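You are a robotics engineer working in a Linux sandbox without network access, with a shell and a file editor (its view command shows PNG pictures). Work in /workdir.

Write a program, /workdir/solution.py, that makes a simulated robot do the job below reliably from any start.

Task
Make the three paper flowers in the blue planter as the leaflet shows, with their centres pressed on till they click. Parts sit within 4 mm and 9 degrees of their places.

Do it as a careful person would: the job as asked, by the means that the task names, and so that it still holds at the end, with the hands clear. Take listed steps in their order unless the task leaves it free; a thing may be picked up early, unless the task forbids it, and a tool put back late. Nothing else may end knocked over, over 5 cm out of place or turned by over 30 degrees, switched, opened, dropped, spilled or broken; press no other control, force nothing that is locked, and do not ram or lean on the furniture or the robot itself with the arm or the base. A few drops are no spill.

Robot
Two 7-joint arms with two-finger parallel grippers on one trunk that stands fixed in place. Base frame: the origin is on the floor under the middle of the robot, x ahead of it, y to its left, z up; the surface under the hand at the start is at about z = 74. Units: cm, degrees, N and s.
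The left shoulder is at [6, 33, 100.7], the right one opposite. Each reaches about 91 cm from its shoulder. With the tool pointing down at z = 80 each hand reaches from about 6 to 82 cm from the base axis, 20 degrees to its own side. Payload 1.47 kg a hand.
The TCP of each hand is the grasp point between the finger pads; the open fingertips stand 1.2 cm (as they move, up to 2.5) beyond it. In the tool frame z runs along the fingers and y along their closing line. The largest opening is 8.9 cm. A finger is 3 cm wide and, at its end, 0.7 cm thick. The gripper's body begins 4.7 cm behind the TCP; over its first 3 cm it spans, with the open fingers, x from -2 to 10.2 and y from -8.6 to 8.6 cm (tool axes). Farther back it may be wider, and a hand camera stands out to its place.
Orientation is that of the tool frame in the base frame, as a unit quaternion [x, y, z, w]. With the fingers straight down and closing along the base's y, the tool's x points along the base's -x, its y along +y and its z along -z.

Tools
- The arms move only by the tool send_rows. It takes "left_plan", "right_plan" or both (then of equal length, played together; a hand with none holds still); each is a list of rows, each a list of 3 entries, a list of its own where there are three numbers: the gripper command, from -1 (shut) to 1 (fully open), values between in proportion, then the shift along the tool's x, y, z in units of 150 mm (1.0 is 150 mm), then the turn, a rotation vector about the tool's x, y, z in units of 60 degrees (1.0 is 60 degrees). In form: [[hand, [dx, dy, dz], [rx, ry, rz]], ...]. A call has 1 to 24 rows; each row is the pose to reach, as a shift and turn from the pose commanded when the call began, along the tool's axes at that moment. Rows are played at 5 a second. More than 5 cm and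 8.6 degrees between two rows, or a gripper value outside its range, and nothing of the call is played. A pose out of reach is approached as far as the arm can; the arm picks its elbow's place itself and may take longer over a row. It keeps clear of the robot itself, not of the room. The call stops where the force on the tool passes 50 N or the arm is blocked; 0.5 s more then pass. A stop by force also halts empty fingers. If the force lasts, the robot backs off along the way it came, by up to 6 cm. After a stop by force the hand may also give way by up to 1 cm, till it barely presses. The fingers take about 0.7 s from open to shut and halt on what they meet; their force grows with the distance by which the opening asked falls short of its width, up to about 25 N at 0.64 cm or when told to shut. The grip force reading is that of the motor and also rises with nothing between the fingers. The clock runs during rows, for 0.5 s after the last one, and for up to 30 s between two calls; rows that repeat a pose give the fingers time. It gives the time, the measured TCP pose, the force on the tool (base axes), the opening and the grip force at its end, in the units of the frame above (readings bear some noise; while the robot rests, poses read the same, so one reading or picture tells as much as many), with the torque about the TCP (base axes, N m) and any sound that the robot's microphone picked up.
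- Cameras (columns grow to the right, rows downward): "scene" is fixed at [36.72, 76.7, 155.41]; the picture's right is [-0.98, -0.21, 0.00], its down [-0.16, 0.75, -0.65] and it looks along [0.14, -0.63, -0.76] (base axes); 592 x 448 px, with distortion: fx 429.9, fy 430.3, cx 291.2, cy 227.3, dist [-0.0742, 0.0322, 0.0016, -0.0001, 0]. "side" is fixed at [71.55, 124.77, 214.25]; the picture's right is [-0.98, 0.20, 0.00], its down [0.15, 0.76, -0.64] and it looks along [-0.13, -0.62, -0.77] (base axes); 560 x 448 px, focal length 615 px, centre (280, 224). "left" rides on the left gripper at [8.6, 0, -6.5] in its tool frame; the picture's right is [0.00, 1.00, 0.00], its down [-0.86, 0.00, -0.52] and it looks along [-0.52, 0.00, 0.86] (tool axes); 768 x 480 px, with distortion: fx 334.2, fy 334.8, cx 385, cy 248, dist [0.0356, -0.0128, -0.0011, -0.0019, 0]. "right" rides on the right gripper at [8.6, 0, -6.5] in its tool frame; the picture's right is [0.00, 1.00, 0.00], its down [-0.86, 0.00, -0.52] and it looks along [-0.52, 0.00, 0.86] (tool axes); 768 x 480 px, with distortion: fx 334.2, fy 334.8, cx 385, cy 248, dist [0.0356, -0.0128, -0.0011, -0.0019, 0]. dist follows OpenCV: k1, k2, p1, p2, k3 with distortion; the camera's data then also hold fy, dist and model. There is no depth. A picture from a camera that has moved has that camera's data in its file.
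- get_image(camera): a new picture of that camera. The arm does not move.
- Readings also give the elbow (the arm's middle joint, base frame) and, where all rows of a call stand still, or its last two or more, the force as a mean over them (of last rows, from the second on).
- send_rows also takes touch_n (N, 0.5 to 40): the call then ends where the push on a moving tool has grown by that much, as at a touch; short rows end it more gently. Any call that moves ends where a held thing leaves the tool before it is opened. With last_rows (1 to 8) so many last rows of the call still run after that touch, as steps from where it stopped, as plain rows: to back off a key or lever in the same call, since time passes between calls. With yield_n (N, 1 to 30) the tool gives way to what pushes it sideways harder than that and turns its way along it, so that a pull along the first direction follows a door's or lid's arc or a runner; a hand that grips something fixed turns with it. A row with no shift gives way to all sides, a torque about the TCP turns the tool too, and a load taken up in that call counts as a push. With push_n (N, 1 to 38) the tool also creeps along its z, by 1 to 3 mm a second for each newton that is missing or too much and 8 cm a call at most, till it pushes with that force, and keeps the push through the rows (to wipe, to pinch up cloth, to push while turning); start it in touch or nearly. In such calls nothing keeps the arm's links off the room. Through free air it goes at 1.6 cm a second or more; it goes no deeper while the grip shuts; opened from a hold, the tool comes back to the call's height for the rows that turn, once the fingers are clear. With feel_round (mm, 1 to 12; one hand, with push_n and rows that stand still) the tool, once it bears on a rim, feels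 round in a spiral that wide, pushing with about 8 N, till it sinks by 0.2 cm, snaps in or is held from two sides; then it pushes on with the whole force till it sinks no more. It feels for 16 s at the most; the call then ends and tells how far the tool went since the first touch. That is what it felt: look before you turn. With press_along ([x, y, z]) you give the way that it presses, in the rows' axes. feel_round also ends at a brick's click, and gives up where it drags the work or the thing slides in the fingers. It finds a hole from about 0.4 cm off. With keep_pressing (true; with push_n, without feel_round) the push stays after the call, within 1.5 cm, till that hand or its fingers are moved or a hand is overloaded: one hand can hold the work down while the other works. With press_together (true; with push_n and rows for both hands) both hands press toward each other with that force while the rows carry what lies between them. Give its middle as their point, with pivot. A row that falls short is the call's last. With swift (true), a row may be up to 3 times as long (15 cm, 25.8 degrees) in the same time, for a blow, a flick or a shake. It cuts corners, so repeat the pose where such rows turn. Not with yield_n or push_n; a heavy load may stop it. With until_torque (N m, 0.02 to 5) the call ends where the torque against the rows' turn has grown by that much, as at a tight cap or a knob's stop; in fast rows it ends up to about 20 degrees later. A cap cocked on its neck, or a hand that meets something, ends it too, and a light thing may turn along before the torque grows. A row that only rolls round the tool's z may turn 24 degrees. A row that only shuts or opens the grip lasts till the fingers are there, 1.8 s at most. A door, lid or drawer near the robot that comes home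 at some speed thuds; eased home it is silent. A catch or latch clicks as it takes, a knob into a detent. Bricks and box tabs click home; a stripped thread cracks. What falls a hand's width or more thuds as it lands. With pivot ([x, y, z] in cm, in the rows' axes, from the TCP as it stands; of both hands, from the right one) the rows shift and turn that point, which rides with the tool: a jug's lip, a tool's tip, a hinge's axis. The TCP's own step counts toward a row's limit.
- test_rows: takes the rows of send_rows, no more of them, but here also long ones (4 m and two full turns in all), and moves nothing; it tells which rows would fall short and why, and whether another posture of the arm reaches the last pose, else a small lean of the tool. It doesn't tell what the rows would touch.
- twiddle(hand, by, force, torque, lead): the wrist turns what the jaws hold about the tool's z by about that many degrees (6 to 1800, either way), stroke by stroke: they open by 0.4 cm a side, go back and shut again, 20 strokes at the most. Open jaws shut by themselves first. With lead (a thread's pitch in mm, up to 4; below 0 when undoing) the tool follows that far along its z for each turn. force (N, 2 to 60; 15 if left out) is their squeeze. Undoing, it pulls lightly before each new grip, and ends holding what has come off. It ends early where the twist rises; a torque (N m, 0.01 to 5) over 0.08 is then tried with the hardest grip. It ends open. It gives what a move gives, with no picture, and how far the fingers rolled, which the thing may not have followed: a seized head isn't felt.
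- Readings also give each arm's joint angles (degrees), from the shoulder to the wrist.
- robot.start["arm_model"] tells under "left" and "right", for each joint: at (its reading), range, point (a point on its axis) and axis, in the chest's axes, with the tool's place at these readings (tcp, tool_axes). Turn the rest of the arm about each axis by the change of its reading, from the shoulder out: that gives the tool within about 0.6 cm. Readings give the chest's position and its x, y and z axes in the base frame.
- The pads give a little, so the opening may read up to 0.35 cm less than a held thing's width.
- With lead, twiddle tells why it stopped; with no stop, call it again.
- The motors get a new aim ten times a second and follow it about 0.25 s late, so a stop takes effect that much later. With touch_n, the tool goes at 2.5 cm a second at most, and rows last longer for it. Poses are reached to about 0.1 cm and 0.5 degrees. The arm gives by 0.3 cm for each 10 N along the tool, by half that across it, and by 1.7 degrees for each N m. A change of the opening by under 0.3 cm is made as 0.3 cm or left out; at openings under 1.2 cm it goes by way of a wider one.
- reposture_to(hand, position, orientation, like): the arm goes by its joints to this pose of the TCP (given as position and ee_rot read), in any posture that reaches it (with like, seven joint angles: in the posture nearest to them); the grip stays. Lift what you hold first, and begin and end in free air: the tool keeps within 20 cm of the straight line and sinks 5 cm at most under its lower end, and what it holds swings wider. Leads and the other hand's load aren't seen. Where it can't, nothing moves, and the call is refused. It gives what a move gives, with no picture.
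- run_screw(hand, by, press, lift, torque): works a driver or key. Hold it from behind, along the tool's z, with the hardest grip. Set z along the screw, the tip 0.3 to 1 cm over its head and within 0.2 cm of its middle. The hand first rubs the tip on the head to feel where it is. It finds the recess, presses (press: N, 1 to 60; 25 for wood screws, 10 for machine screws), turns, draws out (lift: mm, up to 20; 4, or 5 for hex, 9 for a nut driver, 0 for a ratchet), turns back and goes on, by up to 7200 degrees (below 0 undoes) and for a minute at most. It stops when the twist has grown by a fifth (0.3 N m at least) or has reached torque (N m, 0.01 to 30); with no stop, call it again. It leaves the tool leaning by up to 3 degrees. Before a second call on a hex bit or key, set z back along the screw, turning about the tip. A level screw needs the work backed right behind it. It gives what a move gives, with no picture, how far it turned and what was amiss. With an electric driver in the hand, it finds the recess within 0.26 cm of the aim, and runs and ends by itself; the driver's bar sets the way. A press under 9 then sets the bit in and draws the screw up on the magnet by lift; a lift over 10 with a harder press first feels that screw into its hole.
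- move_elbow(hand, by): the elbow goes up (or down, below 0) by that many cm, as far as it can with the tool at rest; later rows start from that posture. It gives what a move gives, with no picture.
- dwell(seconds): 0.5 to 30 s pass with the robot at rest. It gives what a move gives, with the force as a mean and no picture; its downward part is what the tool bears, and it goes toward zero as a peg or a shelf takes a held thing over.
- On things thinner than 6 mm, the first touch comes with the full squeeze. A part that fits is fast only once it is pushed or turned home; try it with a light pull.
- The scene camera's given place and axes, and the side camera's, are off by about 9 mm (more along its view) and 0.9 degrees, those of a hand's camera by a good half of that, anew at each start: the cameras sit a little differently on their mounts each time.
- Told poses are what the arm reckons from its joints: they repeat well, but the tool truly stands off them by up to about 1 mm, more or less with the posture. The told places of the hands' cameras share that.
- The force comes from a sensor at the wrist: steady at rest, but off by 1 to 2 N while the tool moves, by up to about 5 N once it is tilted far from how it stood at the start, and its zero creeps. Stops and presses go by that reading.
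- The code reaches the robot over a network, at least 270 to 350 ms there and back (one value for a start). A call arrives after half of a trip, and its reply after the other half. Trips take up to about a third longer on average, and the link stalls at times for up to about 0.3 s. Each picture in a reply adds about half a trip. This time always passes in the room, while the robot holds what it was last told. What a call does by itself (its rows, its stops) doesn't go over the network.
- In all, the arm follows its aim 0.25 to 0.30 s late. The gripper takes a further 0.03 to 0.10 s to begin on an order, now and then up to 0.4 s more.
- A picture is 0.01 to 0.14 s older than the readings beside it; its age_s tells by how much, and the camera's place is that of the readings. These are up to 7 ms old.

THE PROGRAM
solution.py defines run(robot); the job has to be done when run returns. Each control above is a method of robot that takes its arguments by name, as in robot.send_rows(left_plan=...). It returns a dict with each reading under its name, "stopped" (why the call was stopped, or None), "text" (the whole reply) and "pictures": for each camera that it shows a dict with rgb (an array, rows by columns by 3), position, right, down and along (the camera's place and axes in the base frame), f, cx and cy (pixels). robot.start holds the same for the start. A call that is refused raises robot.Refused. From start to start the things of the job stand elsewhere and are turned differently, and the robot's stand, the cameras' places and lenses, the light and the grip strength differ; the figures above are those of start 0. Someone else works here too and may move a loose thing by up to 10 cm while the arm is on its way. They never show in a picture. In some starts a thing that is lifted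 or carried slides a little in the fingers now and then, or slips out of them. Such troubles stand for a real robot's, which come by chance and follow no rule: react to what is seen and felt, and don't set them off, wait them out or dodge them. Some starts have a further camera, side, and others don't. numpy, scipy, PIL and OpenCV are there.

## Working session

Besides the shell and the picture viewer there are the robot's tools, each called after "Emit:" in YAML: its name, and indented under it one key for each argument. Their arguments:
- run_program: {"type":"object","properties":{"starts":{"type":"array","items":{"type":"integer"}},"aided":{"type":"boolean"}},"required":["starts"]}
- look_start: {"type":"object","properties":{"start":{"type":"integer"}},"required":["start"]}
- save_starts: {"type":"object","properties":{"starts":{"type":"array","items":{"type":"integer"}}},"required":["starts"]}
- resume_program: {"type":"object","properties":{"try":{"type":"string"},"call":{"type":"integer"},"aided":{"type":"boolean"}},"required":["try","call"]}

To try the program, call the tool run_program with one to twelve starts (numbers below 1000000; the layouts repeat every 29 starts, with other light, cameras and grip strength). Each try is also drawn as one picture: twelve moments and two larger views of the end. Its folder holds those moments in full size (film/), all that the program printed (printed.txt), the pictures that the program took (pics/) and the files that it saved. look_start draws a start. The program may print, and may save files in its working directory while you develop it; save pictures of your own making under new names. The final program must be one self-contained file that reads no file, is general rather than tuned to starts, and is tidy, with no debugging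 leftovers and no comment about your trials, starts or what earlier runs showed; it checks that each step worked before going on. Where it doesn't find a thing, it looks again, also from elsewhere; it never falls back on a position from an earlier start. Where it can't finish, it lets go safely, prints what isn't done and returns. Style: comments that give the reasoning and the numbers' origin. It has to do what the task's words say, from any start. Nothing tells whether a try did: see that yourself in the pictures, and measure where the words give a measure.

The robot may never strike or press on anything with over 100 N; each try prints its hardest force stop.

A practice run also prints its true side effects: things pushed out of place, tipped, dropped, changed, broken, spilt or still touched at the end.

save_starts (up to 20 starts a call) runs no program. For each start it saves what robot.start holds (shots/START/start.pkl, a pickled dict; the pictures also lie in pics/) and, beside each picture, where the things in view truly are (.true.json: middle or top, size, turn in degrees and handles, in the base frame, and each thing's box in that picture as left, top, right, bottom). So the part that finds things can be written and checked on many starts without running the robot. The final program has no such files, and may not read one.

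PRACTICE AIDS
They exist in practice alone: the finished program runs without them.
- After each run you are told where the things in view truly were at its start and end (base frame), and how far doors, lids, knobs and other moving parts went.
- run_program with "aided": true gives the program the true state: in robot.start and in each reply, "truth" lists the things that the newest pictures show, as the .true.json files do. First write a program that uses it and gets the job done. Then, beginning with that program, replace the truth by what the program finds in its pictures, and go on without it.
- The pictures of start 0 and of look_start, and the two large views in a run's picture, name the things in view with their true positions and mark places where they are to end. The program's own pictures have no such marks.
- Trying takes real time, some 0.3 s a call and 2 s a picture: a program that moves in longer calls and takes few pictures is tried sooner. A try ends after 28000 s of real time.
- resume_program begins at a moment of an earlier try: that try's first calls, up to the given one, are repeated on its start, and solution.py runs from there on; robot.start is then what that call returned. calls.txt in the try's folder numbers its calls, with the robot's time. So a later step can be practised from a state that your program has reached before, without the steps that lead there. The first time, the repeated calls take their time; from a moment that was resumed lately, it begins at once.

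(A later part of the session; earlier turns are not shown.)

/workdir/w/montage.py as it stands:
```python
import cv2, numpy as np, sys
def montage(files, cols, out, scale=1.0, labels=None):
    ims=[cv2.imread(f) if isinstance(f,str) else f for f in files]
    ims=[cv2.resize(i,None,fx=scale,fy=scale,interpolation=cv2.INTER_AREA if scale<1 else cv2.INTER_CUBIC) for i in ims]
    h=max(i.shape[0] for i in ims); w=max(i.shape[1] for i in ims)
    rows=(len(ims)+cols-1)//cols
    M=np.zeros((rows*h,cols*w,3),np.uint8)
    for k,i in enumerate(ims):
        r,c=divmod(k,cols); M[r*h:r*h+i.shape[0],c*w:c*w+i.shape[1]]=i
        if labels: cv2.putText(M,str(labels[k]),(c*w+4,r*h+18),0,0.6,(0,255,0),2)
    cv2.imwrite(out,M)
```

View /workdir/w/m0.png

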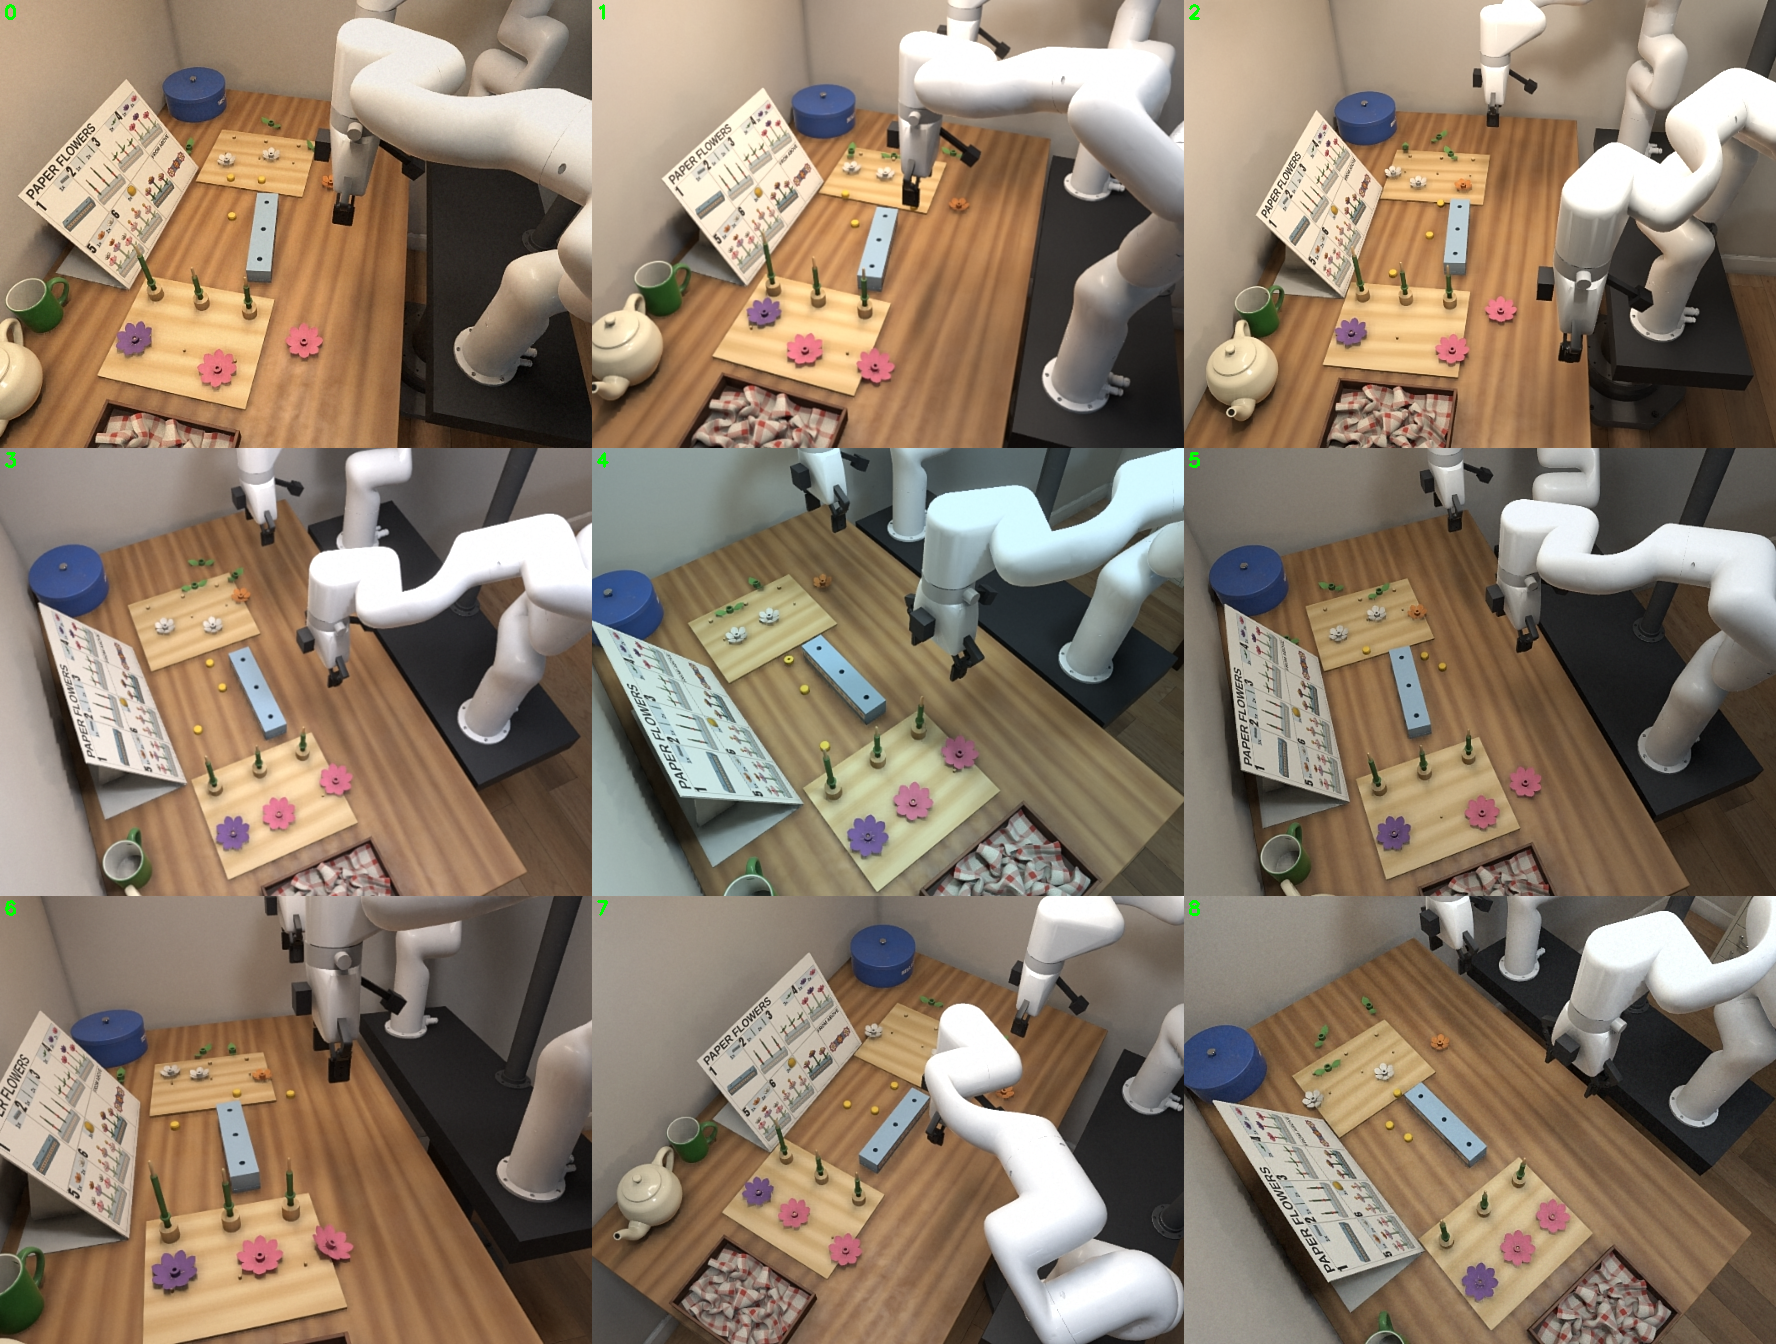

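View /workdir/w/a.png

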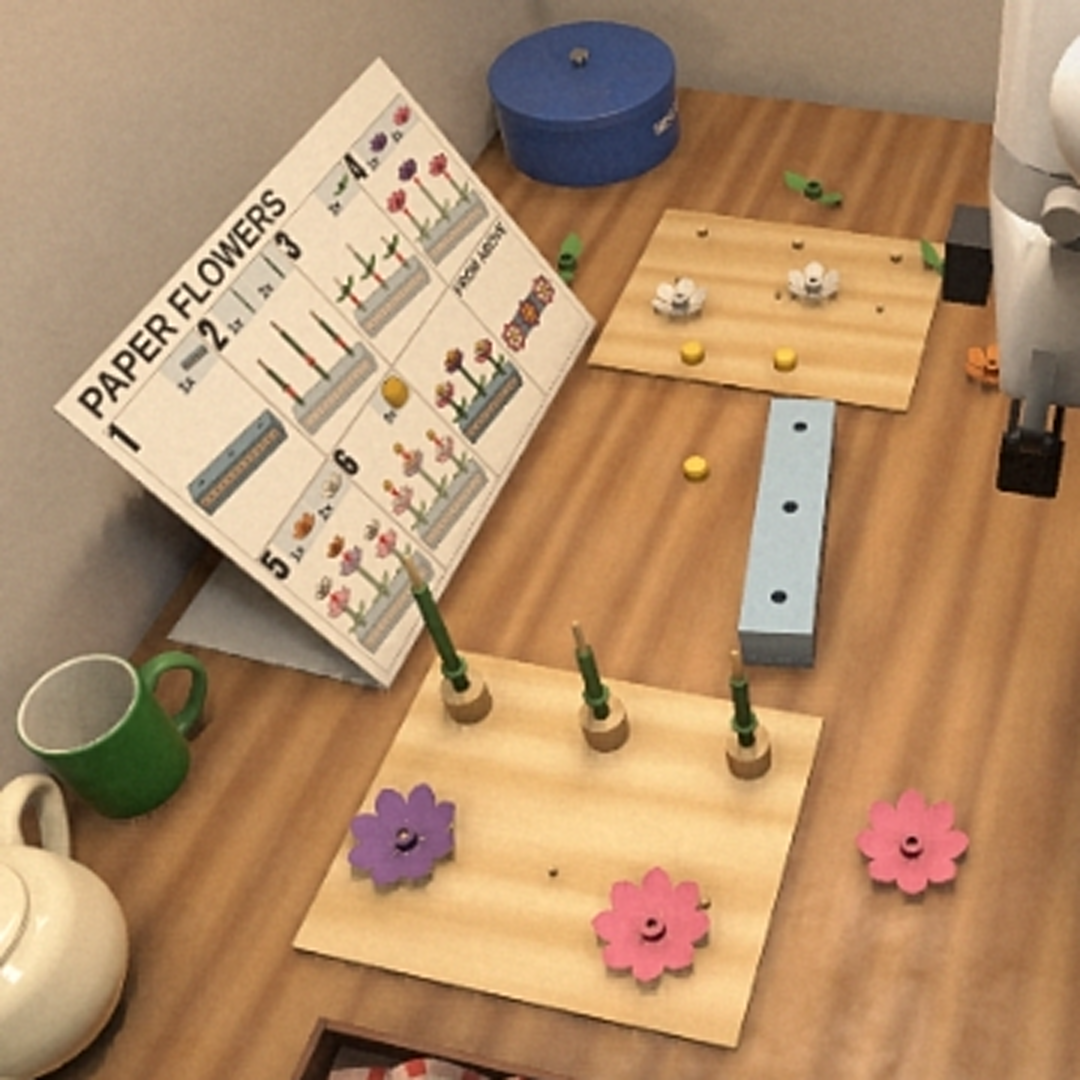

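```bash
cd /workdir; cat > w/truth.py <<'E'
import json,glob
def truth(s):
    T=[]
    for f in sorted(glob.glob(f'/workdir/shots/{s}/pics/*.true.json')):
        for t in json.load(open(f))['things']:
            if not any(u['name']==t['name'] and u['centre']==t['centre'] for u in T): T.append(t)
    return sorted(T,key=lambda t:t['name'])
if __name__=='__main__':
    ab={'flower planter':'PL','short stem':'ss','tall stem':'TS','leaf pair':'lf','large petal ring':'LR','small petal ring':'sr','flower centre':'c'}
    for s in range(29):
        print(s,' | '.join(f"{ab.get(t['name'],t['name'])} {t['centre'][0]:.0f},{t['centre'][1]:.0f},{t['centre'][2]}"+(f" y{t['yaw']:.0f}" if ab.get(t['name']) in('PL','lf') else '')+(f" T{t['tilt']}" if t['tilt'] else '') for t in truth(s)))
E
python3 w/truth.py
```

```text
0 c 67,7,74.8 | c 62,-6,75.6 | c 71,-6,75.6 | PL 57,13,76.3 y-81 | LR 42,37,74.7 | LR 76,44,75.5 | LR 58,47,75.5 | lf 50,-23,75.4 y-21 T27 | lf 88,-17,74.7 y-79 | lf 66,-33,74.7 y154 | ss 55,34,81.6 | ss 66,34,81.6 | sr 62,-17,75.4 | sr 44,-10,74.6 | sr 74,-12,75.4 | TS 76,34,83.6
1 c 49,-9,75.6 | c 62,1,74.8 | c 68,-9,75.6 | PL 53,10,76.3 y-82 | LR 44,41,75.0 T14 | LR 70,35,75.5 | LR 58,42,75.6 T2 | lf 45,-38,74.7 y164 | lf 61,-30,75.5 y11 | lf 74,-29,75.5 y-77 | ss 50,28,81.6 | ss 60,28,81.6 | sr 60,-20,75.4 | sr 38,-14,74.6 | sr 70,-20,75.4 | TS 71,28,83.6
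2 c 62,-2,75.2 T28 | c 64,11,74.8 | c 71,25,74.8 | PL 56,12,76.3 y-86 | LR 43,34,74.7 | LR 76,44,75.5 | LR 52,47,75.6 T2 | lf 63,-26,75.5 y-54 | lf 68,-35,74.7 y-121 | lf 78,-28,75.2 y-77 T20 | ss 55,34,81.6 | ss 66,34,81.6 | sr 70,-10,75.4 | sr 57,-10,75.4 | sr 79,-14,75.4 | TS 76,34,83.6
3 c 61,-9,74.8 | c 60,-1,74.8 | c 70,8,74.8 | PL 54,4,76.3 y-90 | LR 46,32,75.5 | LR 71,34,75.5 | LR 60,34,75.5 | lf 44,-35,75.0 y40 T19 | lf 52,-44,74.7 y-24 | lf 56,-36,75.5 y179 | ss 50,24,81.6 | ss 60,24,81.6 | sr 56,-20,75.4 | sr 46,-27,75.4 | sr 68,-25,75.5 T2 | TS 71,24,83.6
4 c 63,-1,74.8 | c 61,-10,74.8 T180 | c 67,14,74.8 | PL 55,3,76.3 y-88 | LR 47,32,75.5 | LR 71,34,75.5 | LR 60,34,75.5 | lf 55,-39,74.9 y92 T13 | lf 65,-34,75.5 y172 | lf 86,-29,74.7 y130 | ss 50,24,81.6 | ss 60,24,81.6 | sr 58,-25,75.5 T2 | sr 40,-28,74.6 | sr 68,-24,75.4 | TS 71,24,83.6
5 c 50,-13,74.8 | c 47,-8,74.8 | c 64,-20,75.6 | PL 57,-3,76.3 y-96 | LR 40,29,74.7 | LR 71,30,75.5 | LR 52,32,75.5 | lf 55,-39,75.5 y-156 | lf 67,-47,74.7 y-35 | lf 83,-32,74.7 y-36 | ss 50,18,81.6 | ss 60,18,81.6 | sr 58,-31,75.4 | sr 47,-28,75.4 | sr 69,-28,75.4 | TS 71,18,83.6
6 c 60,-7,75.6 | c 47,-5,74.8 | c 74,2,74.8 | PL 61,13,76.3 y-87 | LR 48,41,75.3 T26 | LR 74,42,75.6 T2 | LR 60,41,75.5 | lf 59,-30,74.7 y-88 T2 | lf 67,-32,74.7 y-127 | lf 89,-23,74.7 y93 | ss 54,33,81.6 | ss 64,33,81.6 | sr 68,-18,75.4 | sr 52,-14,75.4 | sr 76,-21,75.5 T3 | TS 75,34,83.6
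7 c 65,10,74.8 | c 65,0,74.8 | c 72,12,74.8 | PL 57,13,76.3 y-92 | LR 51,46,75.5 | LR 76,44,75.5 | LR 66,44,75.5 | lf 49,-29,74.8 y-125 T7 | lf 61,-32,74.7 y148 | lf 72,-33,74.7 y-174 | ss 55,34,81.6 | ss 66,34,81.6 | sr 60,-15,75.4 | sr 39,-14,74.6 | sr 80,-13,75.4 | TS 76,34,83.6
8 c 62,-19,75.6 | c 68,-7,74.8 | c 69,-13,74.8 | PL 59,-4,76.3 y-88 | LR 55,30,75.5 | LR 76,30,75.5 | LR 66,30,75.5 | lf 51,-49,74.7 y-97 | lf 72,-37,75.5 y174 | lf 68,-48,74.7 y39 | ss 55,18,81.6 | ss 66,18,81.6 | sr 61,-26,75.4 | sr 44,-25,74.6 | sr 80,-31,75.4 | TS 76,18,83.6
9 c 61,-12,75.6 | c 63,-0,74.8 | c 71,-8,75.6 | PL 50,8,76.3 y-67 | LR 46,36,75.5 | LR 70,35,75.5 | LR 60,40,75.5 | lf 42,-38,74.7 y-37 | lf 53,-38,74.7 y-87 | lf 66,-39,74.7 y12 | ss 50,28,81.6 | ss 60,28,81.6 | sr 60,-20,75.4 | sr 46,-21,75.4 | sr 73,-25,75.4 | TS 71,28,83.6
10 c 59,0,74.8 | c 58,-8,75.6 | c 72,6,74.8 | PL 50,7,76.3 y-99 | LR 37,32,74.7 | LR 71,40,75.5 | LR 60,40,75.5 | lf 84,-29,74.7 y12 | lf 59,-29,75.5 y126 | lf 49,-37,74.7 y-155 | ss 50,28,81.6 | ss 60,28,81.6 | sr 56,-19,75.4 | sr 39,-19,74.6 | sr 70,-14,75.4 | TS 71,28,83.6
11 c 60,-23,75.6 | c 52,-13,74.8 | c 77,-20,74.8 | PL 61,-7,76.3 y-94 | LR 42,19,74.7 | LR 76,21,75.5 T1 | LR 61,24,75.5 | lf 63,-54,74.7 y-109 | lf 53,-48,75.1 y36 T29 | lf 78,-46,75.5 y72 | ss 55,14,81.6 | ss 66,14,81.6 | sr 66,-32,75.4 | sr 56,-33,75.4 | sr 78,-37,75.4 | TS 76,14,83.6
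12 c 53,-15,74.8 | c 66,-16,74.8 | c 70,-3,74.8 | PL 58,-7,76.3 y-90 | LR 43,23,74.7 | LR 76,24,75.5 | LR 66,24,75.5 | lf 69,-53,74.7 y96 | lf 61,-51,74.7 y140 | lf 71,-42,75.5 y-89 | ss 55,14,81.6 | ss 66,14,81.6 | sr 62,-34,75.4 | sr 48,-34,74.6 | sr 80,-33,75.4 | TS 76,14,83.6
13 c 58,-16,75.6 | c 65,-13,75.6 | c 74,-5,74.8 | PL 61,4,76.3 y-75 | LR 53,32,75.5 | LR 76,34,75.5 | LR 66,34,75.5 | lf 53,-36,75.5 y-89 | lf 92,-26,74.7 y-171 | lf 74,-42,74.7 y-136 | ss 55,24,81.6 | ss 66,24,81.6 | sr 68,-25,75.4 T1 | sr 50,-27,75.1 T28 | sr 76,-26,75.4 | TS 76,24,83.6
14 c 56,-7,75.6 | c 52,-5,75.6 | c 72,12,74.8 | PL 58,13,76.3 y-90 | LR 41,35,74.7 | LR 76,44,75.5 | LR 66,44,75.5 | lf 84,-16,74.7 y47 | lf 66,-33,74.7 y106 | lf 45,-22,74.7 y-95 | ss 55,34,81.6 | ss 66,34,81.6 | sr 66,-16,75.4 | sr 57,-19,75.4 | sr 76,-16,75.4 | TS 76,34,83.6
15 c 52,-22,75.6 | c 68,-5,74.8 | c 76,-5,74.8 | PL 57,-2,76.3 y-85 | LR 43,21,74.7 | LR 76,30,75.5 | LR 66,30,75.5 | lf 50,-40,74.8 y-88 T12 | lf 58,-38,75.5 y76 | lf 80,-40,75.5 y-162 | ss 55,18,81.6 | ss 66,18,81.6 | sr 66,-30,75.4 | sr 43,-30,74.6 | sr 76,-28,75.5 T2 | TS 76,18,83.6
16 c 54,-13,75.6 | c 60,-5,74.8 | c 72,9,74.8 | PL 52,3,76.3 y-89 | LR 49,32,75.5 | LR 70,33,75.5 | LR 60,33,75.5 | lf 40,-37,74.7 y-138 | lf 58,-45,74.7 y-105 | lf 82,-30,74.7 y-46 | ss 49,21,81.6 | ss 60,22,81.6 | sr 58,-21,75.4 | sr 39,-24,74.6 | sr 70,-26,75.4 | TS 71,22,83.6
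17 c 62,1,74.8 | c 62,-6,74.8 | c 67,12,74.8 | PL 50,3,76.3 y-94 | LR 37,26,74.7 | LR 71,34,75.5 | LR 61,31,75.5 | lf 56,-32,75.5 y176 | lf 67,-50,74.7 y-10 | lf 79,-32,74.7 y-114 | ss 50,24,81.6 | ss 60,24,81.6 | sr 55,-23,75.4 | sr 40,-28,74.6 | sr 68,-22,75.4 | TS 71,24,83.6
18 c 66,-10,74.8 | c 66,-16,74.8 | c 68,-3,74.8 | PL 58,-7,76.3 y-90 | LR 52,25,75.6 T3 | LR 76,24,75.5 | LR 66,24,75.5 | lf 46,-50,74.7 y-152 | lf 70,-44,75.5 y-28 | lf 70,-55,74.7 y20 | ss 55,14,81.6 | ss 66,14,81.6 | sr 70,-35,75.4 | sr 49,-32,74.8 T14 | sr 78,-33,75.4 | TS 76,14,83.6
19 c 59,-6,74.8 | c 48,-12,75.6 | c 71,18,74.8 | PL 54,9,76.3 y-103 | LR 37,32,74.7 | LR 71,40,75.5 | LR 55,41,75.5 | lf 50,-28,75.5 y-180 | lf 36,-34,74.7 y111 | lf 58,-37,74.7 y-158 | ss 50,28,81.6 | ss 60,28,81.6 | sr 64,-22,75.4 | sr 46,-22,75.4 | sr 70,-20,75.4 | TS 71,28,83.6
20 c 71,-5,74.8 | c 69,-16,75.6 | c 72,14,74.8 | PL 63,4,76.3 y-95 | LR 56,34,75.5 | LR 81,34,75.5 | LR 70,34,75.5 | lf 60,-38,74.9 y170 T13 | lf 50,-41,74.7 y81 | lf 76,-42,74.7 y129 | ss 60,24,81.6 | ss 70,24,81.6 | sr 73,-23,75.4 | sr 47,-22,74.6 | sr 84,-22,75.4 | TS 81,24,83.6
21 c 56,-9,75.6 | c 55,-13,75.6 | c 68,-10,75.6 | PL 56,9,76.3 y-100 | LR 35,38,74.7 | LR 70,36,75.5 | LR 60,40,75.5 | lf 55,-28,75.5 y-152 | lf 57,-44,74.7 y133 | lf 72,-37,74.7 y23 | ss 50,28,81.6 | ss 60,28,81.6 | sr 63,-18,75.4 | sr 39,-16,74.6 | sr 75,-22,75.4 | TS 71,28,83.6
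22 c 60,-6,74.8 | c 46,-22,75.6 | c 66,-2,74.8 | PL 50,-0,76.3 y-83 | LR 41,20,74.7 | LR 71,30,75.5 | LR 61,26,75.5 | lf 60,-38,75.5 y172 | lf 87,-30,74.7 y144 | lf 81,-38,74.7 y23 | ss 50,18,81.6 | ss 60,18,81.6 | sr 60,-30,75.4 | sr 36,-25,74.6 | sr 70,-28,75.4 | TS 71,18,83.6
23 c 52,10,74.8 | c 51,-8,75.6 | c 72,21,74.8 | PL 59,14,76.3 y-97 | LR 46,36,74.7 | LR 75,41,75.5 | LR 60,47,75.5 | lf 39,-22,74.7 y101 | lf 76,-35,74.7 y-126 | lf 63,-36,74.7 y128 | ss 55,34,81.6 | ss 66,34,81.6 | sr 67,-17,75.5 T3 | sr 45,-17,74.6 | sr 78,-15,75.5 T3 | TS 76,34,83.6
24 c 41,-25,74.8 | c 63,-18,74.8 | c 71,2,74.8 | PL 52,-8,76.3 y-85 | LR 36,16,74.7 | LR 71,24,75.5 | LR 60,24,75.5 | lf 37,-45,74.7 y102 | lf 87,-39,74.7 y143 | lf 66,-54,74.7 y-177 | ss 50,14,81.6 | ss 60,14,81.6 | sr 58,-33,75.4 | sr 45,-36,75.1 T31 | sr 68,-40,75.4 | TS 71,14,83.6
25 c 50,-19,75.6 | c 60,-10,74.8 | c 72,-9,74.8 | PL 51,-2,76.3 y-75 | LR 38,20,74.7 | LR 73,27,75.6 T2 | LR 60,30,75.5 | lf 54,-43,75.2 y-91 T20 | lf 71,-43,75.0 y5 T30 | lf 46,-50,74.7 y-155 | ss 50,18,81.6 | ss 60,18,81.6 | sr 65,-30,75.4 | sr 48,-26,75.4 | sr 73,-27,75.4 | TS 71,18,83.6
26 c 40,-6,74.8 | c 62,11,74.8 | c 65,19,74.8 | PL 55,12,76.3 y-91 | LR 36,36,74.7 | LR 71,44,75.5 | LR 54,41,75.5 | lf 39,-23,74.7 y53 | lf 61,-38,74.7 y69 | lf 81,-14,74.7 y164 | ss 50,34,81.6 | ss 60,34,81.6 | sr 63,-16,75.4 | sr 47,-16,75.4 | sr 70,-16,75.4 | TS 71,34,83.6
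27 c 62,-9,74.8 | c 60,1,74.8 | c 61,13,74.8 | PL 50,2,76.3 y-87 | LR 37,35,74.7 | LR 72,32,75.6 T3 | LR 60,32,75.6 T4 | lf 46,-34,75.5 y135 | lf 77,-34,75.1 y4 T17 | lf 54,-45,74.7 y148 | ss 50,24,81.6 | ss 60,24,81.6 | sr 62,-28,75.4 | sr 38,-21,74.6 | sr 73,-24,75.4 | TS 71,24,83.6
28 c 47,-3,74.8 | c 53,-16,75.6 | c 65,5,74.8 | PL 54,2,76.3 y-89 | LR 49,31,75.5 | LR 73,31,75.5 | LR 60,34,75.5 | lf 84,-26,74.7 y-23 | lf 56,-46,74.7 y162 | lf 78,-34,74.8 y178 T9 | ss 50,24,81.6 | ss 60,24,81.6 | sr 57,-24,75.4 | sr 44,-21,74.9 T16 | sr 66,-29,75.4 | TS 71,24,83.6
```

Emit:
look_start:
  start: 4

```text
clock: 0.0
left_position: [47.64, 24.1, 99.56]
left_ee_rot: [-0.001, 1.0, 0.0, 0.0]
left_force: [0.0, 0.0, 0.0]
left_torque: [0.0, 0.0, 0.0]
left_finger_gap: 8.87
left_grasp_force: 0.1
left_joint angles: [90.2, -29.1, -66.6, 120.9, -27.7, 73.6, -145.0]
left_elbow: [10.81, 45.39, 127.31]
right_position: [43.39, -16.05, 103.69]
right_ee_rot: [-0.001, 1.0, 0.0, 0.0]
right_force: [0.0, 0.0, 0.0]
right_torque: [0.0, 0.0, 0.0]
right_finger_gap: 8.87
right_grasp_force: 0.0
right_joint angles: [82.9, -22.2, -49.8, 118.8, -17.3, 76.6, -140.6]
right_elbow: [9.01, -41.4, 129.11]
chest position: [-0.01, -0.0, 100.71]
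chest axes: [[1.0, 0.0004, 0.0], [-0.0004, 1.0, 0.0], [0.0, 0.0, 1.0]]
pictures: runs/003_start4/pics/000_scene.png, runs/003_start4/pics/000_right.png, runs/003_start4/pics/000_left.png, runs/003_start4/pics/000_side.png
```

View /workdir/runs/003_start4/pics/000_right.png

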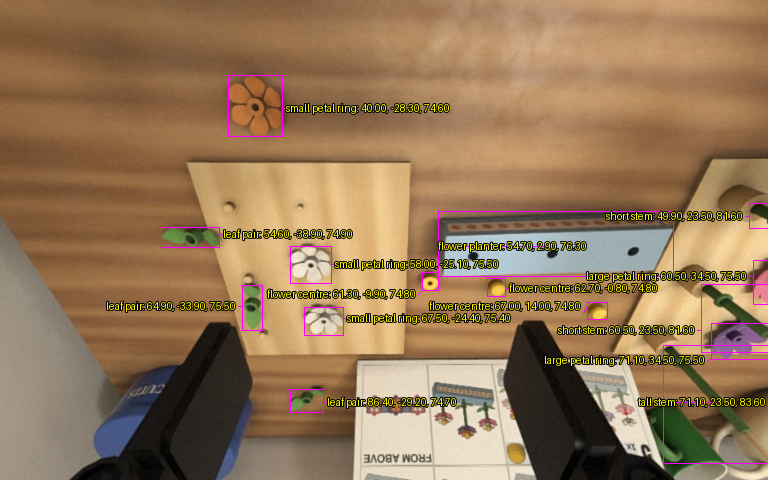

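```bash
cd /workdir/w; python3 -c "
from montage import *
montage([f'../shots/{i}/pics/000_{c}.png' for i in (2,4,8) for c in ('right','left')],2,'m0.png')
"
```

```text
(no output)
```

View /workdir/w/m0.png

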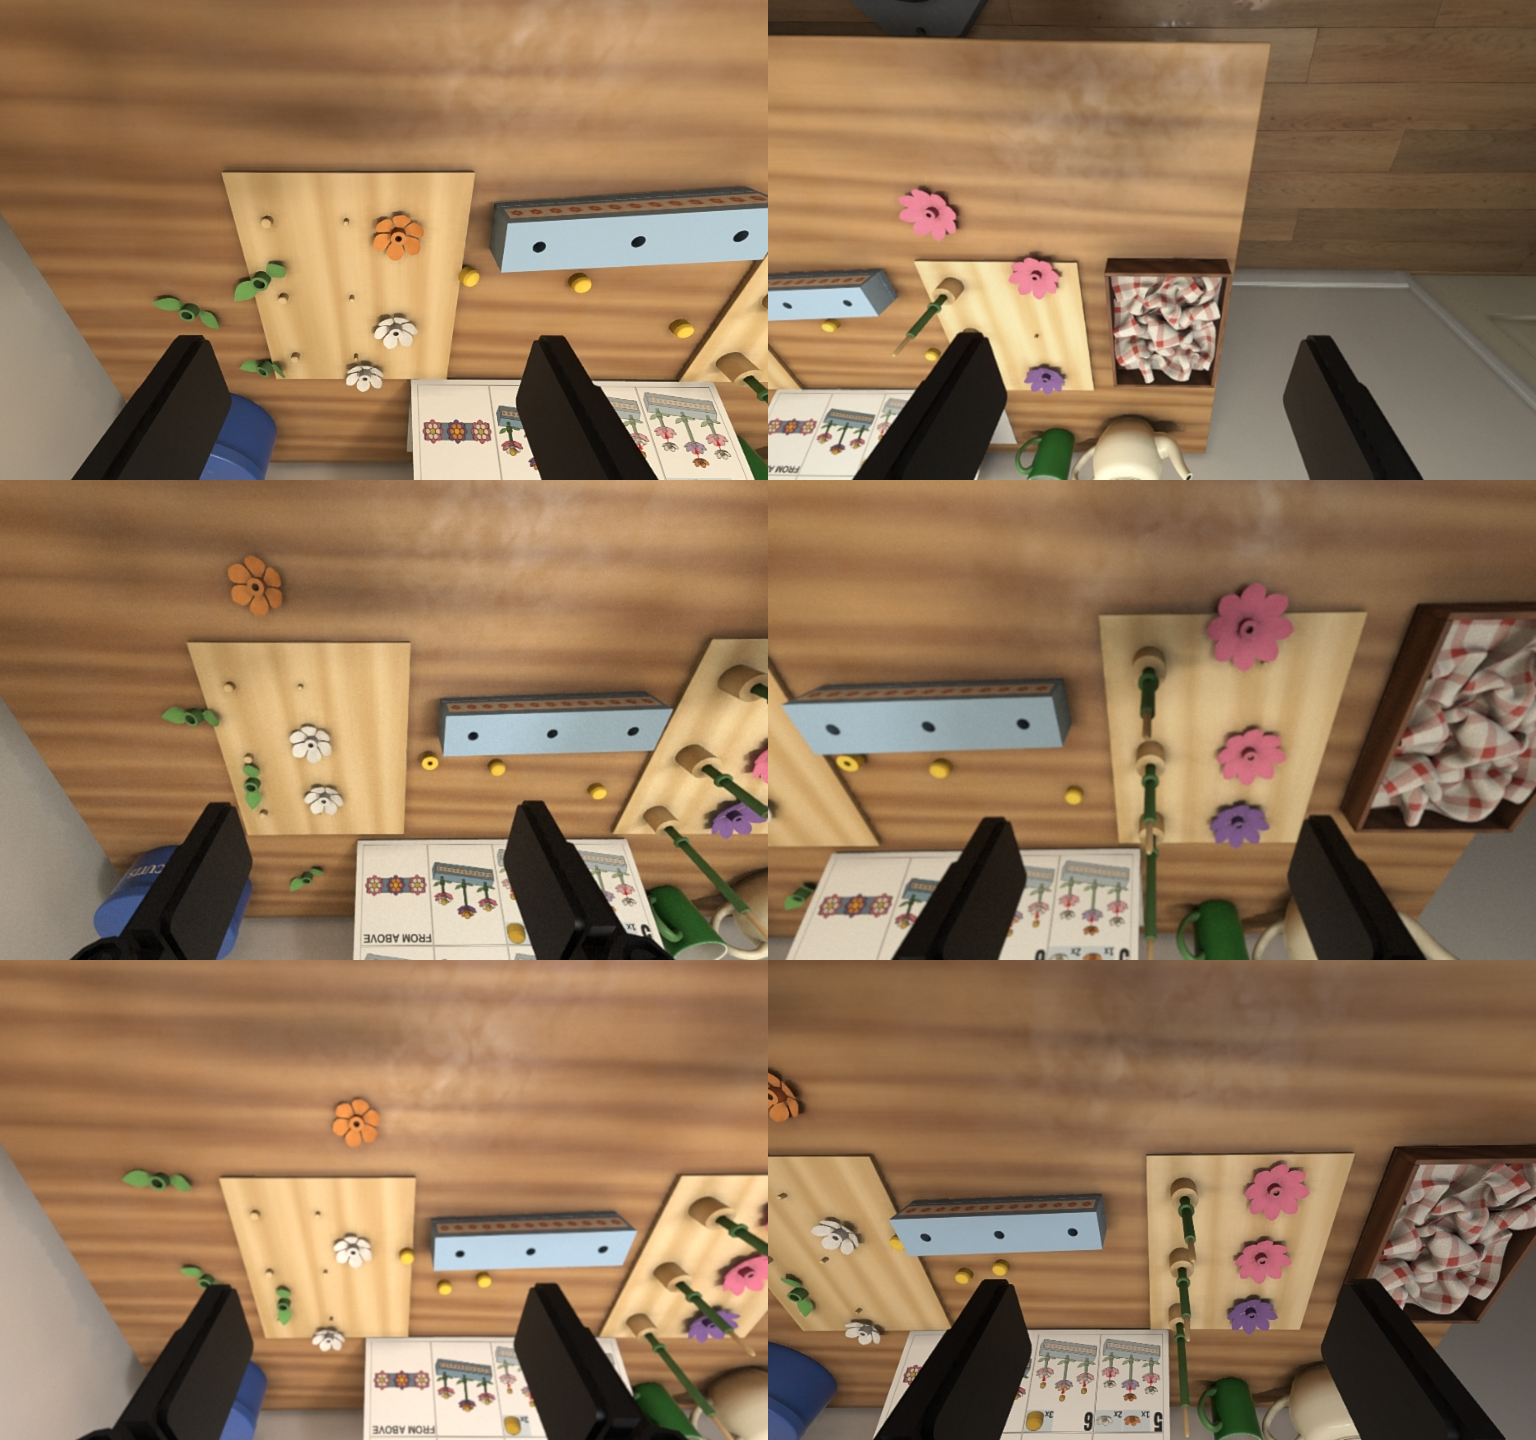

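```bash
cd /workdir/w; cat > xlib.py <<'E'
import numpy as np, cv2, pickle
from scipy.spatial.transform import Rotation as Rot
np.set_printoptions(precision=3, suppress=True, linewidth=160)
DOWN=np.diag([-1.,1.,-1.])
def ori(yaw=0,pitch=0,roll=0):
    # pitch>0: fingers point away from the camera side
    return Rot.from_euler('z',yaw,degrees=True).as_matrix()@Rot.from_euler('y',-pitch,degrees=True).as_matrix()@Rot.from_euler('x',roll,degrees=True).as_matrix()@DOWN
class X:
    def __init__(s,robot):
        s.r=robot; s.last=robot.start; s.g={h:(1.0 if robot.start[h+'_finger_gap']>8 else -1.0) for h in('left','right')}; s.log=[]
    def pose(s,h):
        return np.array(s.last[h+'_position'],float),Rot.from_quat(s.last[h+'_ee_rot']).as_matrix()
    def up(s,r):
        s.last={**s.last,**r}; return r
    def move(s,h,p=None,R=None,g=None,step=3.0,astep=8.0,hold=0,**kw):
        p0,R0=s.pose(h)
        p=p0 if p is None else np.array(p,float); R=R0 if R is None else R
        if g is not None: s.g[h]=g
        n=max(1,int(np.ceil(max(np.linalg.norm(p-p0)/step,np.degrees(Rot.from_matrix(R0.T@R).magnitude())/astep))))
        k=min(n,24-hold)
        d=R0.T@(p-p0)/15; w=np.degrees(Rot.from_matrix(R0.T@R).as_rotvec())/60
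        rows=[[s.g[h],list(map(float,d*(i+1)/n)),list(map(float,w*(i+1)/n))] for i in range(k)]
        rows+=[rows[-1]]*hold
        r=s.up(s.r.send_rows(**{h+'_plan':rows},**kw))
        if r['stopped']: print('STOP',r['stopped'],r['text'][:300])
        elif k<n: return s.move(h,p,R,g,step,astep,hold,**kw)
        return r
    def grip(s,h,gap,n=1):
        s.g[h]=float(np.clip(gap/8.9*2-1,-1,1))
        return s.up(s.r.send_rows(**{h+'_plan':[[s.g[h],[0,0,0],[0,0,0]]]*n}))
    def pic(s,c,tag=''):
        r=s.up(s.r.get_image(camera=c)); P=r['pictures'][c]
        s.log.append(dict(tag=tag,cam=c,P=P,r={k:v for k,v in r.items() if k not in('pictures',)}))
        return P
    def save(s): pickle.dump(s.log,open('log.pkl','wb'))
    def show(s,h,tag=''):
        L=s.last; print(tag,h,L[h+'_position'],L[h+'_ee_rot'],'F',L[h+'_force'],'T',L[h+'_torque'],'gap',L[h+'_finger_gap'],L[h+'_grasp_force'],L[h+'_joint angles'],'t',L['clock'])
E
cat > e1.py <<'E'
def run(robot):
    x=X(robot)
    import time
    r=x.move('left',[35,45,110],ori())
    print(r['text']); print(list(r), list(r.get('pictures',{})))
    # leaflet
    for y in (16,5,-6):
        r=x.move('right',[66,y,103],ori(0,15)); x.show('right'); x.pic('right','leaflet')
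    r=x.move('right',[55,5,108],ori(0,15)); x.show('right'); P=x.pic('right','leaflet')
    print(x.last['text'])
    for y in (14,-4):
        r=x.move('right',[70,y,92],ori(0,10)); x.show('right'); x.pic('right','leaflet')
    x.move('right',[44,-10,92],ori()); 
    x.move('right',[44,-10,79],ori()); x.pic('right','orange')
    x.move('right',[44,-10,90],ori()); 
    x.move('right',[62.4,-17.3,88],ori()); 
    x.move('right',[62.4,-17.3,80],ori()); x.pic('right','white')
    x.move('right',[66.3,-33.4,80],ori()); x.pic('right','leaf')
    x.move('right',[40,-30,100],ori());
    x.move('left',[42.5,37.4,95],ori());
    x.move('left',[42.5,37.4,80],ori()); x.pic('left','pink')
    x.move('left',[42.5,33.5,95],ori());
    x.move('left',[50,33.5,90],ori(0,10)); x.pic('left','stem')
    x.move('left',[42.5,33.5,105],ori());
    x.save()
E
cat xlib.py e1.py > ../solution.py
```

```text
(no output)
```

Emit:
run_program:
  starts: [0]

```text
start 0: the program ran to its end; ended at 48 s after 30 calls; force stops 0; side effects: none; picture: runs/004_start0/film.png
truly, at the start (base frame, cm): flower planter middle [56.9, 13.2, 76.3], turned -81.0 degrees; short stem middle [54.9, 33.5, 81.6], turned 90.0 degrees; leaf pair middle [50.1, -22.6, 75.4], turned -21.0 degrees; large petal ring middle [42.5, 37.4, 74.7], turned -169.0 degrees; small petal ring middle [62.4, -17.3, 75.4], turned -139.0 degrees; tall stem middle [76.1, 33.5, 83.6], turned 90.0 degrees; leaf pair middle [87.6, -16.7, 74.7], turned -79.0 degrees; large petal ring middle [76.1, 44.5, 75.5], turned 90.0 degrees; small petal ring middle [44.0, -10.2, 74.6], turned 27.0 degrees; short stem middle [65.5, 33.5, 81.6], turned 90.0 degrees; leaf pair middle [66.3, -33.4, 74.7], turned 154.0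 degrees; large petal ring middle [57.7, 46.9, 75.5], turned -123.0 degrees; small petal ring middle [74.3, -12.4, 75.4], turned 33.0 degrees; flower centre middle [66.8, 7.4, 74.8], turned -154.0 degrees; flower centre middle [62.5, -6.5, 75.6], turned -31.0 degrees; flower centre middle [71.0, -5.6, 75.6], turned 36.0 degrees
truly, at the end (base frame, cm): flower planter middle [56.9, 13.2, 76.3], turned -81.0 degrees; short stem middle [54.9, 33.5, 81.6], turned 90.0 degrees; leaf pair middle [50.1, -22.6, 75.4], turned -21.0 degrees; large petal ring middle [42.5, 37.4, 74.7], turned -169.0 degrees; small petal ring middle [62.4, -17.3, 75.4], turned -139.0 degrees; tall stem middle [76.1, 33.5, 83.6], turned 90.0 degrees; leaf pair middle [87.6, -16.7, 74.7], turned -79.0 degrees; large petal ring middle [76.1, 44.5, 75.5], turned 90.0 degrees; small petal ring middle [44.0, -10.2, 74.6], turned 27.0 degrees; short stem middle [65.5, 33.5, 81.6], turned 90.0 degrees; leaf pair middle [66.3, -33.4, 74.7], turned 154.0 degrees; large petal ring middle [57.7, 46.9, 75.5], turned -123.0 degrees; small petal ring middle [74.3, -12.4, 75.4], turned 33.0 degrees; flower centre middle [66.8, 7.4, 74.8], turned -154.0 degrees; flower centre middle [62.5, -6.5, 75.6], turned -31.0 degrees; flower centre middle [71.0, -5.6, 75.6], turned 36.0 degrees
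1.0, -0.002, 0.0]
left_force: [0.2, -0.5, -0.1]
left_torque: [0.08, 0.02, 0.0]
left_finger_gap: 8.89
left_grasp_force: 0.1
left_joint angles: [54.8, -55.8, -42.5, 120.8, -34.9, 103.6, -161.8]
left_elbow: [-3.82, 53.1, 120.39]
right_position: [38.42, -7.54, 106.13]
right_ee_rot: [0.0, 1.0, 0.0, -0.001]
right_force: [0.3, 0.0, 0.2]
right_torque: [0.0, 0.06, 0.0]
right_finger_gap: 8.89
right_grasp_force: 0.0
right_joint angles: [42.8, -13.0, -4.2, 115.1, -1.0, 78.0, -141.1]
right_elbow: [5.19, -34.29, 130.39]
left joints allow a turn about the tool's z of: [60.0, -360.0]
chest position: [-0.0, -0.01, 100.7]
chest axes: [[1.0, 0.0001, 0.0], [-0.0001, 1.0, 0.0], [0.0, 0.0, 1.0]]
['stopped', 'text', 'clock', 'left_position', 'left_ee_rot', 'left_force', 'left_torque', 'left_finger_gap', 'left_grasp_force', 'left_joint angles', 'left_elbow', 'right_position', 'right_ee_rot', 'right_force', 'right_torque', 'right_finger_gap', 'right_grasp_force', 'right_joint angles', 'right_elbow', "left joints allow a turn about the tool's z of", 'chest position', 'chest axes', 'pictures'] []
 right [61.25, 11.93, 103.5] [0.001, 0.994, 0.002, 0.11] F [0.4, -0.1, 0.1] T [0.02, 0.06, 0.01] gap 8.89 0.1 [42.4, 59.2, -2.5, 18.1, -6.0, 93.0, -139.3] t 5.7
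 right [66.01, 4.92, 102.99] [-0.001, 0.991, -0.002, 0.131] F [0.6, -0.1, -0.1] T [0.01, 0.09, 0.0] gap 8.89 0.0 [38.4, 43.1, -6.8, 48.8, -3.9, 76.0, -145.7] t 7.8
 right [65.96, -5.89, 103.0] [-0.002, 0.991, -0.001, 0.131] F [0.4, 0.5, -0.2] T [-0.06, 0.08, -0.02] gap 8.89 0.0 [31.5, 26.1, -6.8, 76.1, -3.9, 64.4, -153.2] t 9.9
 right [55.09, 4.93, 108.06] [0.0, 0.992, 0.001, 0.13] F [0.3, 0.0, -0.3] T [-0.01, 0.04, 0.0] gap 8.89 0.0 [43.0, 19.6, -2.5, 76.8, -9.2, 72.4, -137.3] t 12.5
taken
 right [64.68, 10.8, 97.7] [0.0, 0.995, 0.001, 0.102] F [0.6, 0.3, -0.2] T [-0.04, 0.09, -0.01] gap 8.89 0.1 [39.4, 62.9, -1.5, 21.1, -5.9, 86.8, -141.3] t 15.3
 right [69.94, -3.98, 92.01] [0.001, 0.996, 0.002, 0.088] F [0.3, 0.5, 0.0] T [-0.06, 0.05, 0.0] gap 8.89 0.1 [27.8, 42.9, -3.5, 65.5, -2.0, 62.4, -153.7] t 17.9
STOP stopped in row 11 (right hand): the arm was blocked (forearm on something outside); the commanded pose is now the measured one clock: 36.4
left_position: [35.02, 44.97, 109.98]
left_ee_rot: [-0.001, 1.0, 0.0, 0.0]
left_force: [0.1, -0.2, 0.0]
left_torque: [0.03, 0.01, -0.01]
left_finger_gap: 8.89
left_grasp_force: 0.1
left_joint angles: [54.7, -55.6, -42.5, 120.7, -34.9, 103.6, -161.9]
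left_elbow: [-3.79, 52.98, 120.4]
righ
```

```bash
cd /workdir/runs/004_start0; ls . pics film; cat calls.txt | cut -c1-200; tail -5 printed.txt
```

```text
.:
calls.txt
film
film.png
log.pkl
pics
printed.txt
solution.py

film:
00_0s.png
01_6s.png
02_6s.png
03_13s.png
04_18s.png
05_23s.png
06_23s.png
07_29s.png
08_36s.png
09_43s.png
10_43s.png
11_48s.png

pics:
000_left.json
000_left.png
000_right.json
000_right.png
000_scene.json
000_scene.png
000_side.json
000_side.png
004_right.json
004_right.png
006_right.json
006_right.png
008_right.json
008_right.png
011_right.json
011_right.png
013_right.json
013_right.png
016_right.json
016_right.png
020_right.json
020_right.png
025_right.json
025_right.png
027_right.json
027_right.png
032_left.json
032_left.png
036_left.json
036_left.png
1 2.2 s send_rows
2 5.7 s send_rows
3 6.0 s get_image
4 7.8 s send_rows
5 8.1 s get_image
6 9.9 s send_rows
7 10.3 s get_image
8 12.5 s send_rows
9 12.8 s get_image
10 15.3 s send_rows
11 15.6 s get_image
12 17.9 s send_rows
13 18.2 s get_image
14 21.2 s send_rows
15 23.1 s send_rows
16 23.4 s get_image
17 25.2 s send_rows
18 27.5 s send_rows
19 29.0 s send_rows
20 29.3 s get_image
21 31.7 s send_rows
22 32.0 s get_image
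23 36.4 s send_rows
24 38.8 s send_rows
25 40.6 s send_rows
26 40.9 s get_image
27 43.2 s send_rows
28 44.9 s send_rows
29 45.2 s get_image
30 47.4 s send_rows
left_finger_gap: 8.89
left_grasp_force: 0.1
left_joint angles: [54.7, -55.6, -42.5, 120.7, -34.9, 103.6, -161.9]
left_elbow: [-3.79, 52.98, 120.4]
righ
```

View /workdir/runs/004_start0/film.png

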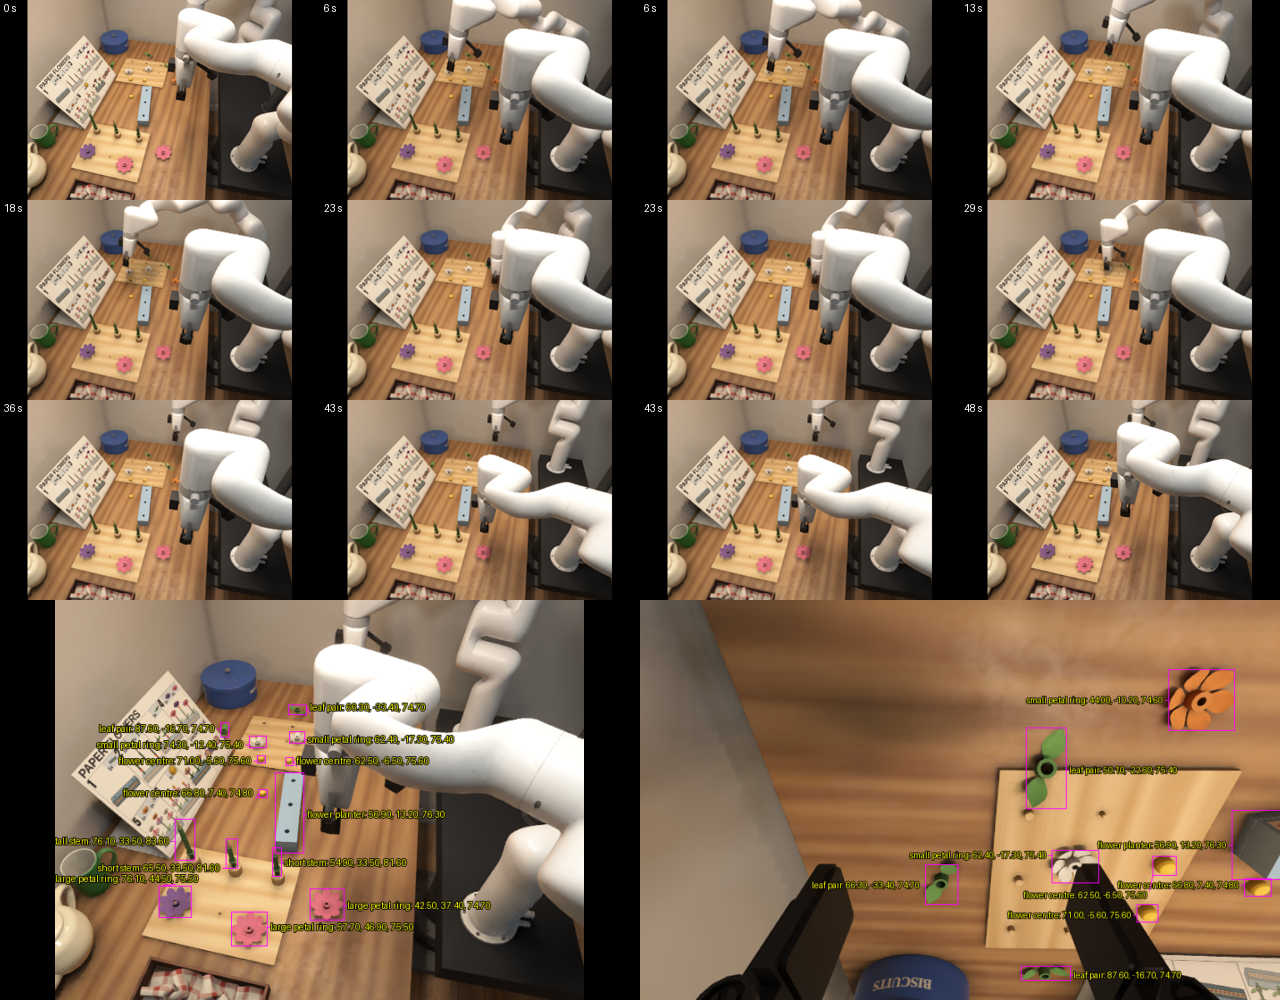

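```bash
cd /workdir/w; cat > rect.py <<'E'
import numpy as np, cv2, pickle, json
def load(path):
    P=json.load(open(path+'.json')); P={k:(np.array(v) if isinstance(v,list) else v) for k,v in P.items()}
    P['rgb']=cv2.imread(path+'.png')[:,:,::-1].copy(); return P
def proj(P,X):
    X=np.asarray(X,float); d=X-P['position']; z=d@P['along']; x=d@P['right']/z; y=d@P['down']/z
    k1,k2,p1,p2,k3=P.get('dist',np.zeros(5)); r2=x*x+y*y; f=1+k1*r2+k2*r2*r2+k3*r2**3
    xd=x*f+2*p1*x*y+p2*(r2+2*x*x); yd=y*f+p1*(r2+2*y*y)+2*p2*x*y
    return np.stack([P['f']*xd+P['cx'],P.get('fy',P['f'])*yd+P['cy']],-1)
def ray(P,uv):
    K=np.array([[P['f'],0,P['cx']],[0,P.get('fy',P['f']),P['cy']],[0,0,1]])
    n=cv2.undistortPoints(np.array(uv,float).reshape(-1,1,2),K,np.array(P.get('dist',np.zeros(5)),float)).reshape(-1,2)
    return n[:,:1]*P['right']+n[:,1:]*P['down']+P['along']
def onz(P,uv,z):
    d=ray(P,uv); return P['position']+d*((z-P['position'][2])/d[:,2:])
E
python3 -c "
from montage import *
R='../runs/004_start0/pics/'
ims=[cv2.imread(R+f'{i:03d}_right.png')[::-1,::-1] for i in (4,6,13,16)]
montage(ims,2,'m0.png',1.2)
"; grep -n -A22 STOP ../runs/004_start0/printed.txt | tail -3
```

```text
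36-left_joint angles: [54.7, -55.6, -42.5, 120.7, -34.9, 103.6, -161.9]
37-left_elbow: [-3.79, 52.98, 120.4]
38-righ
```

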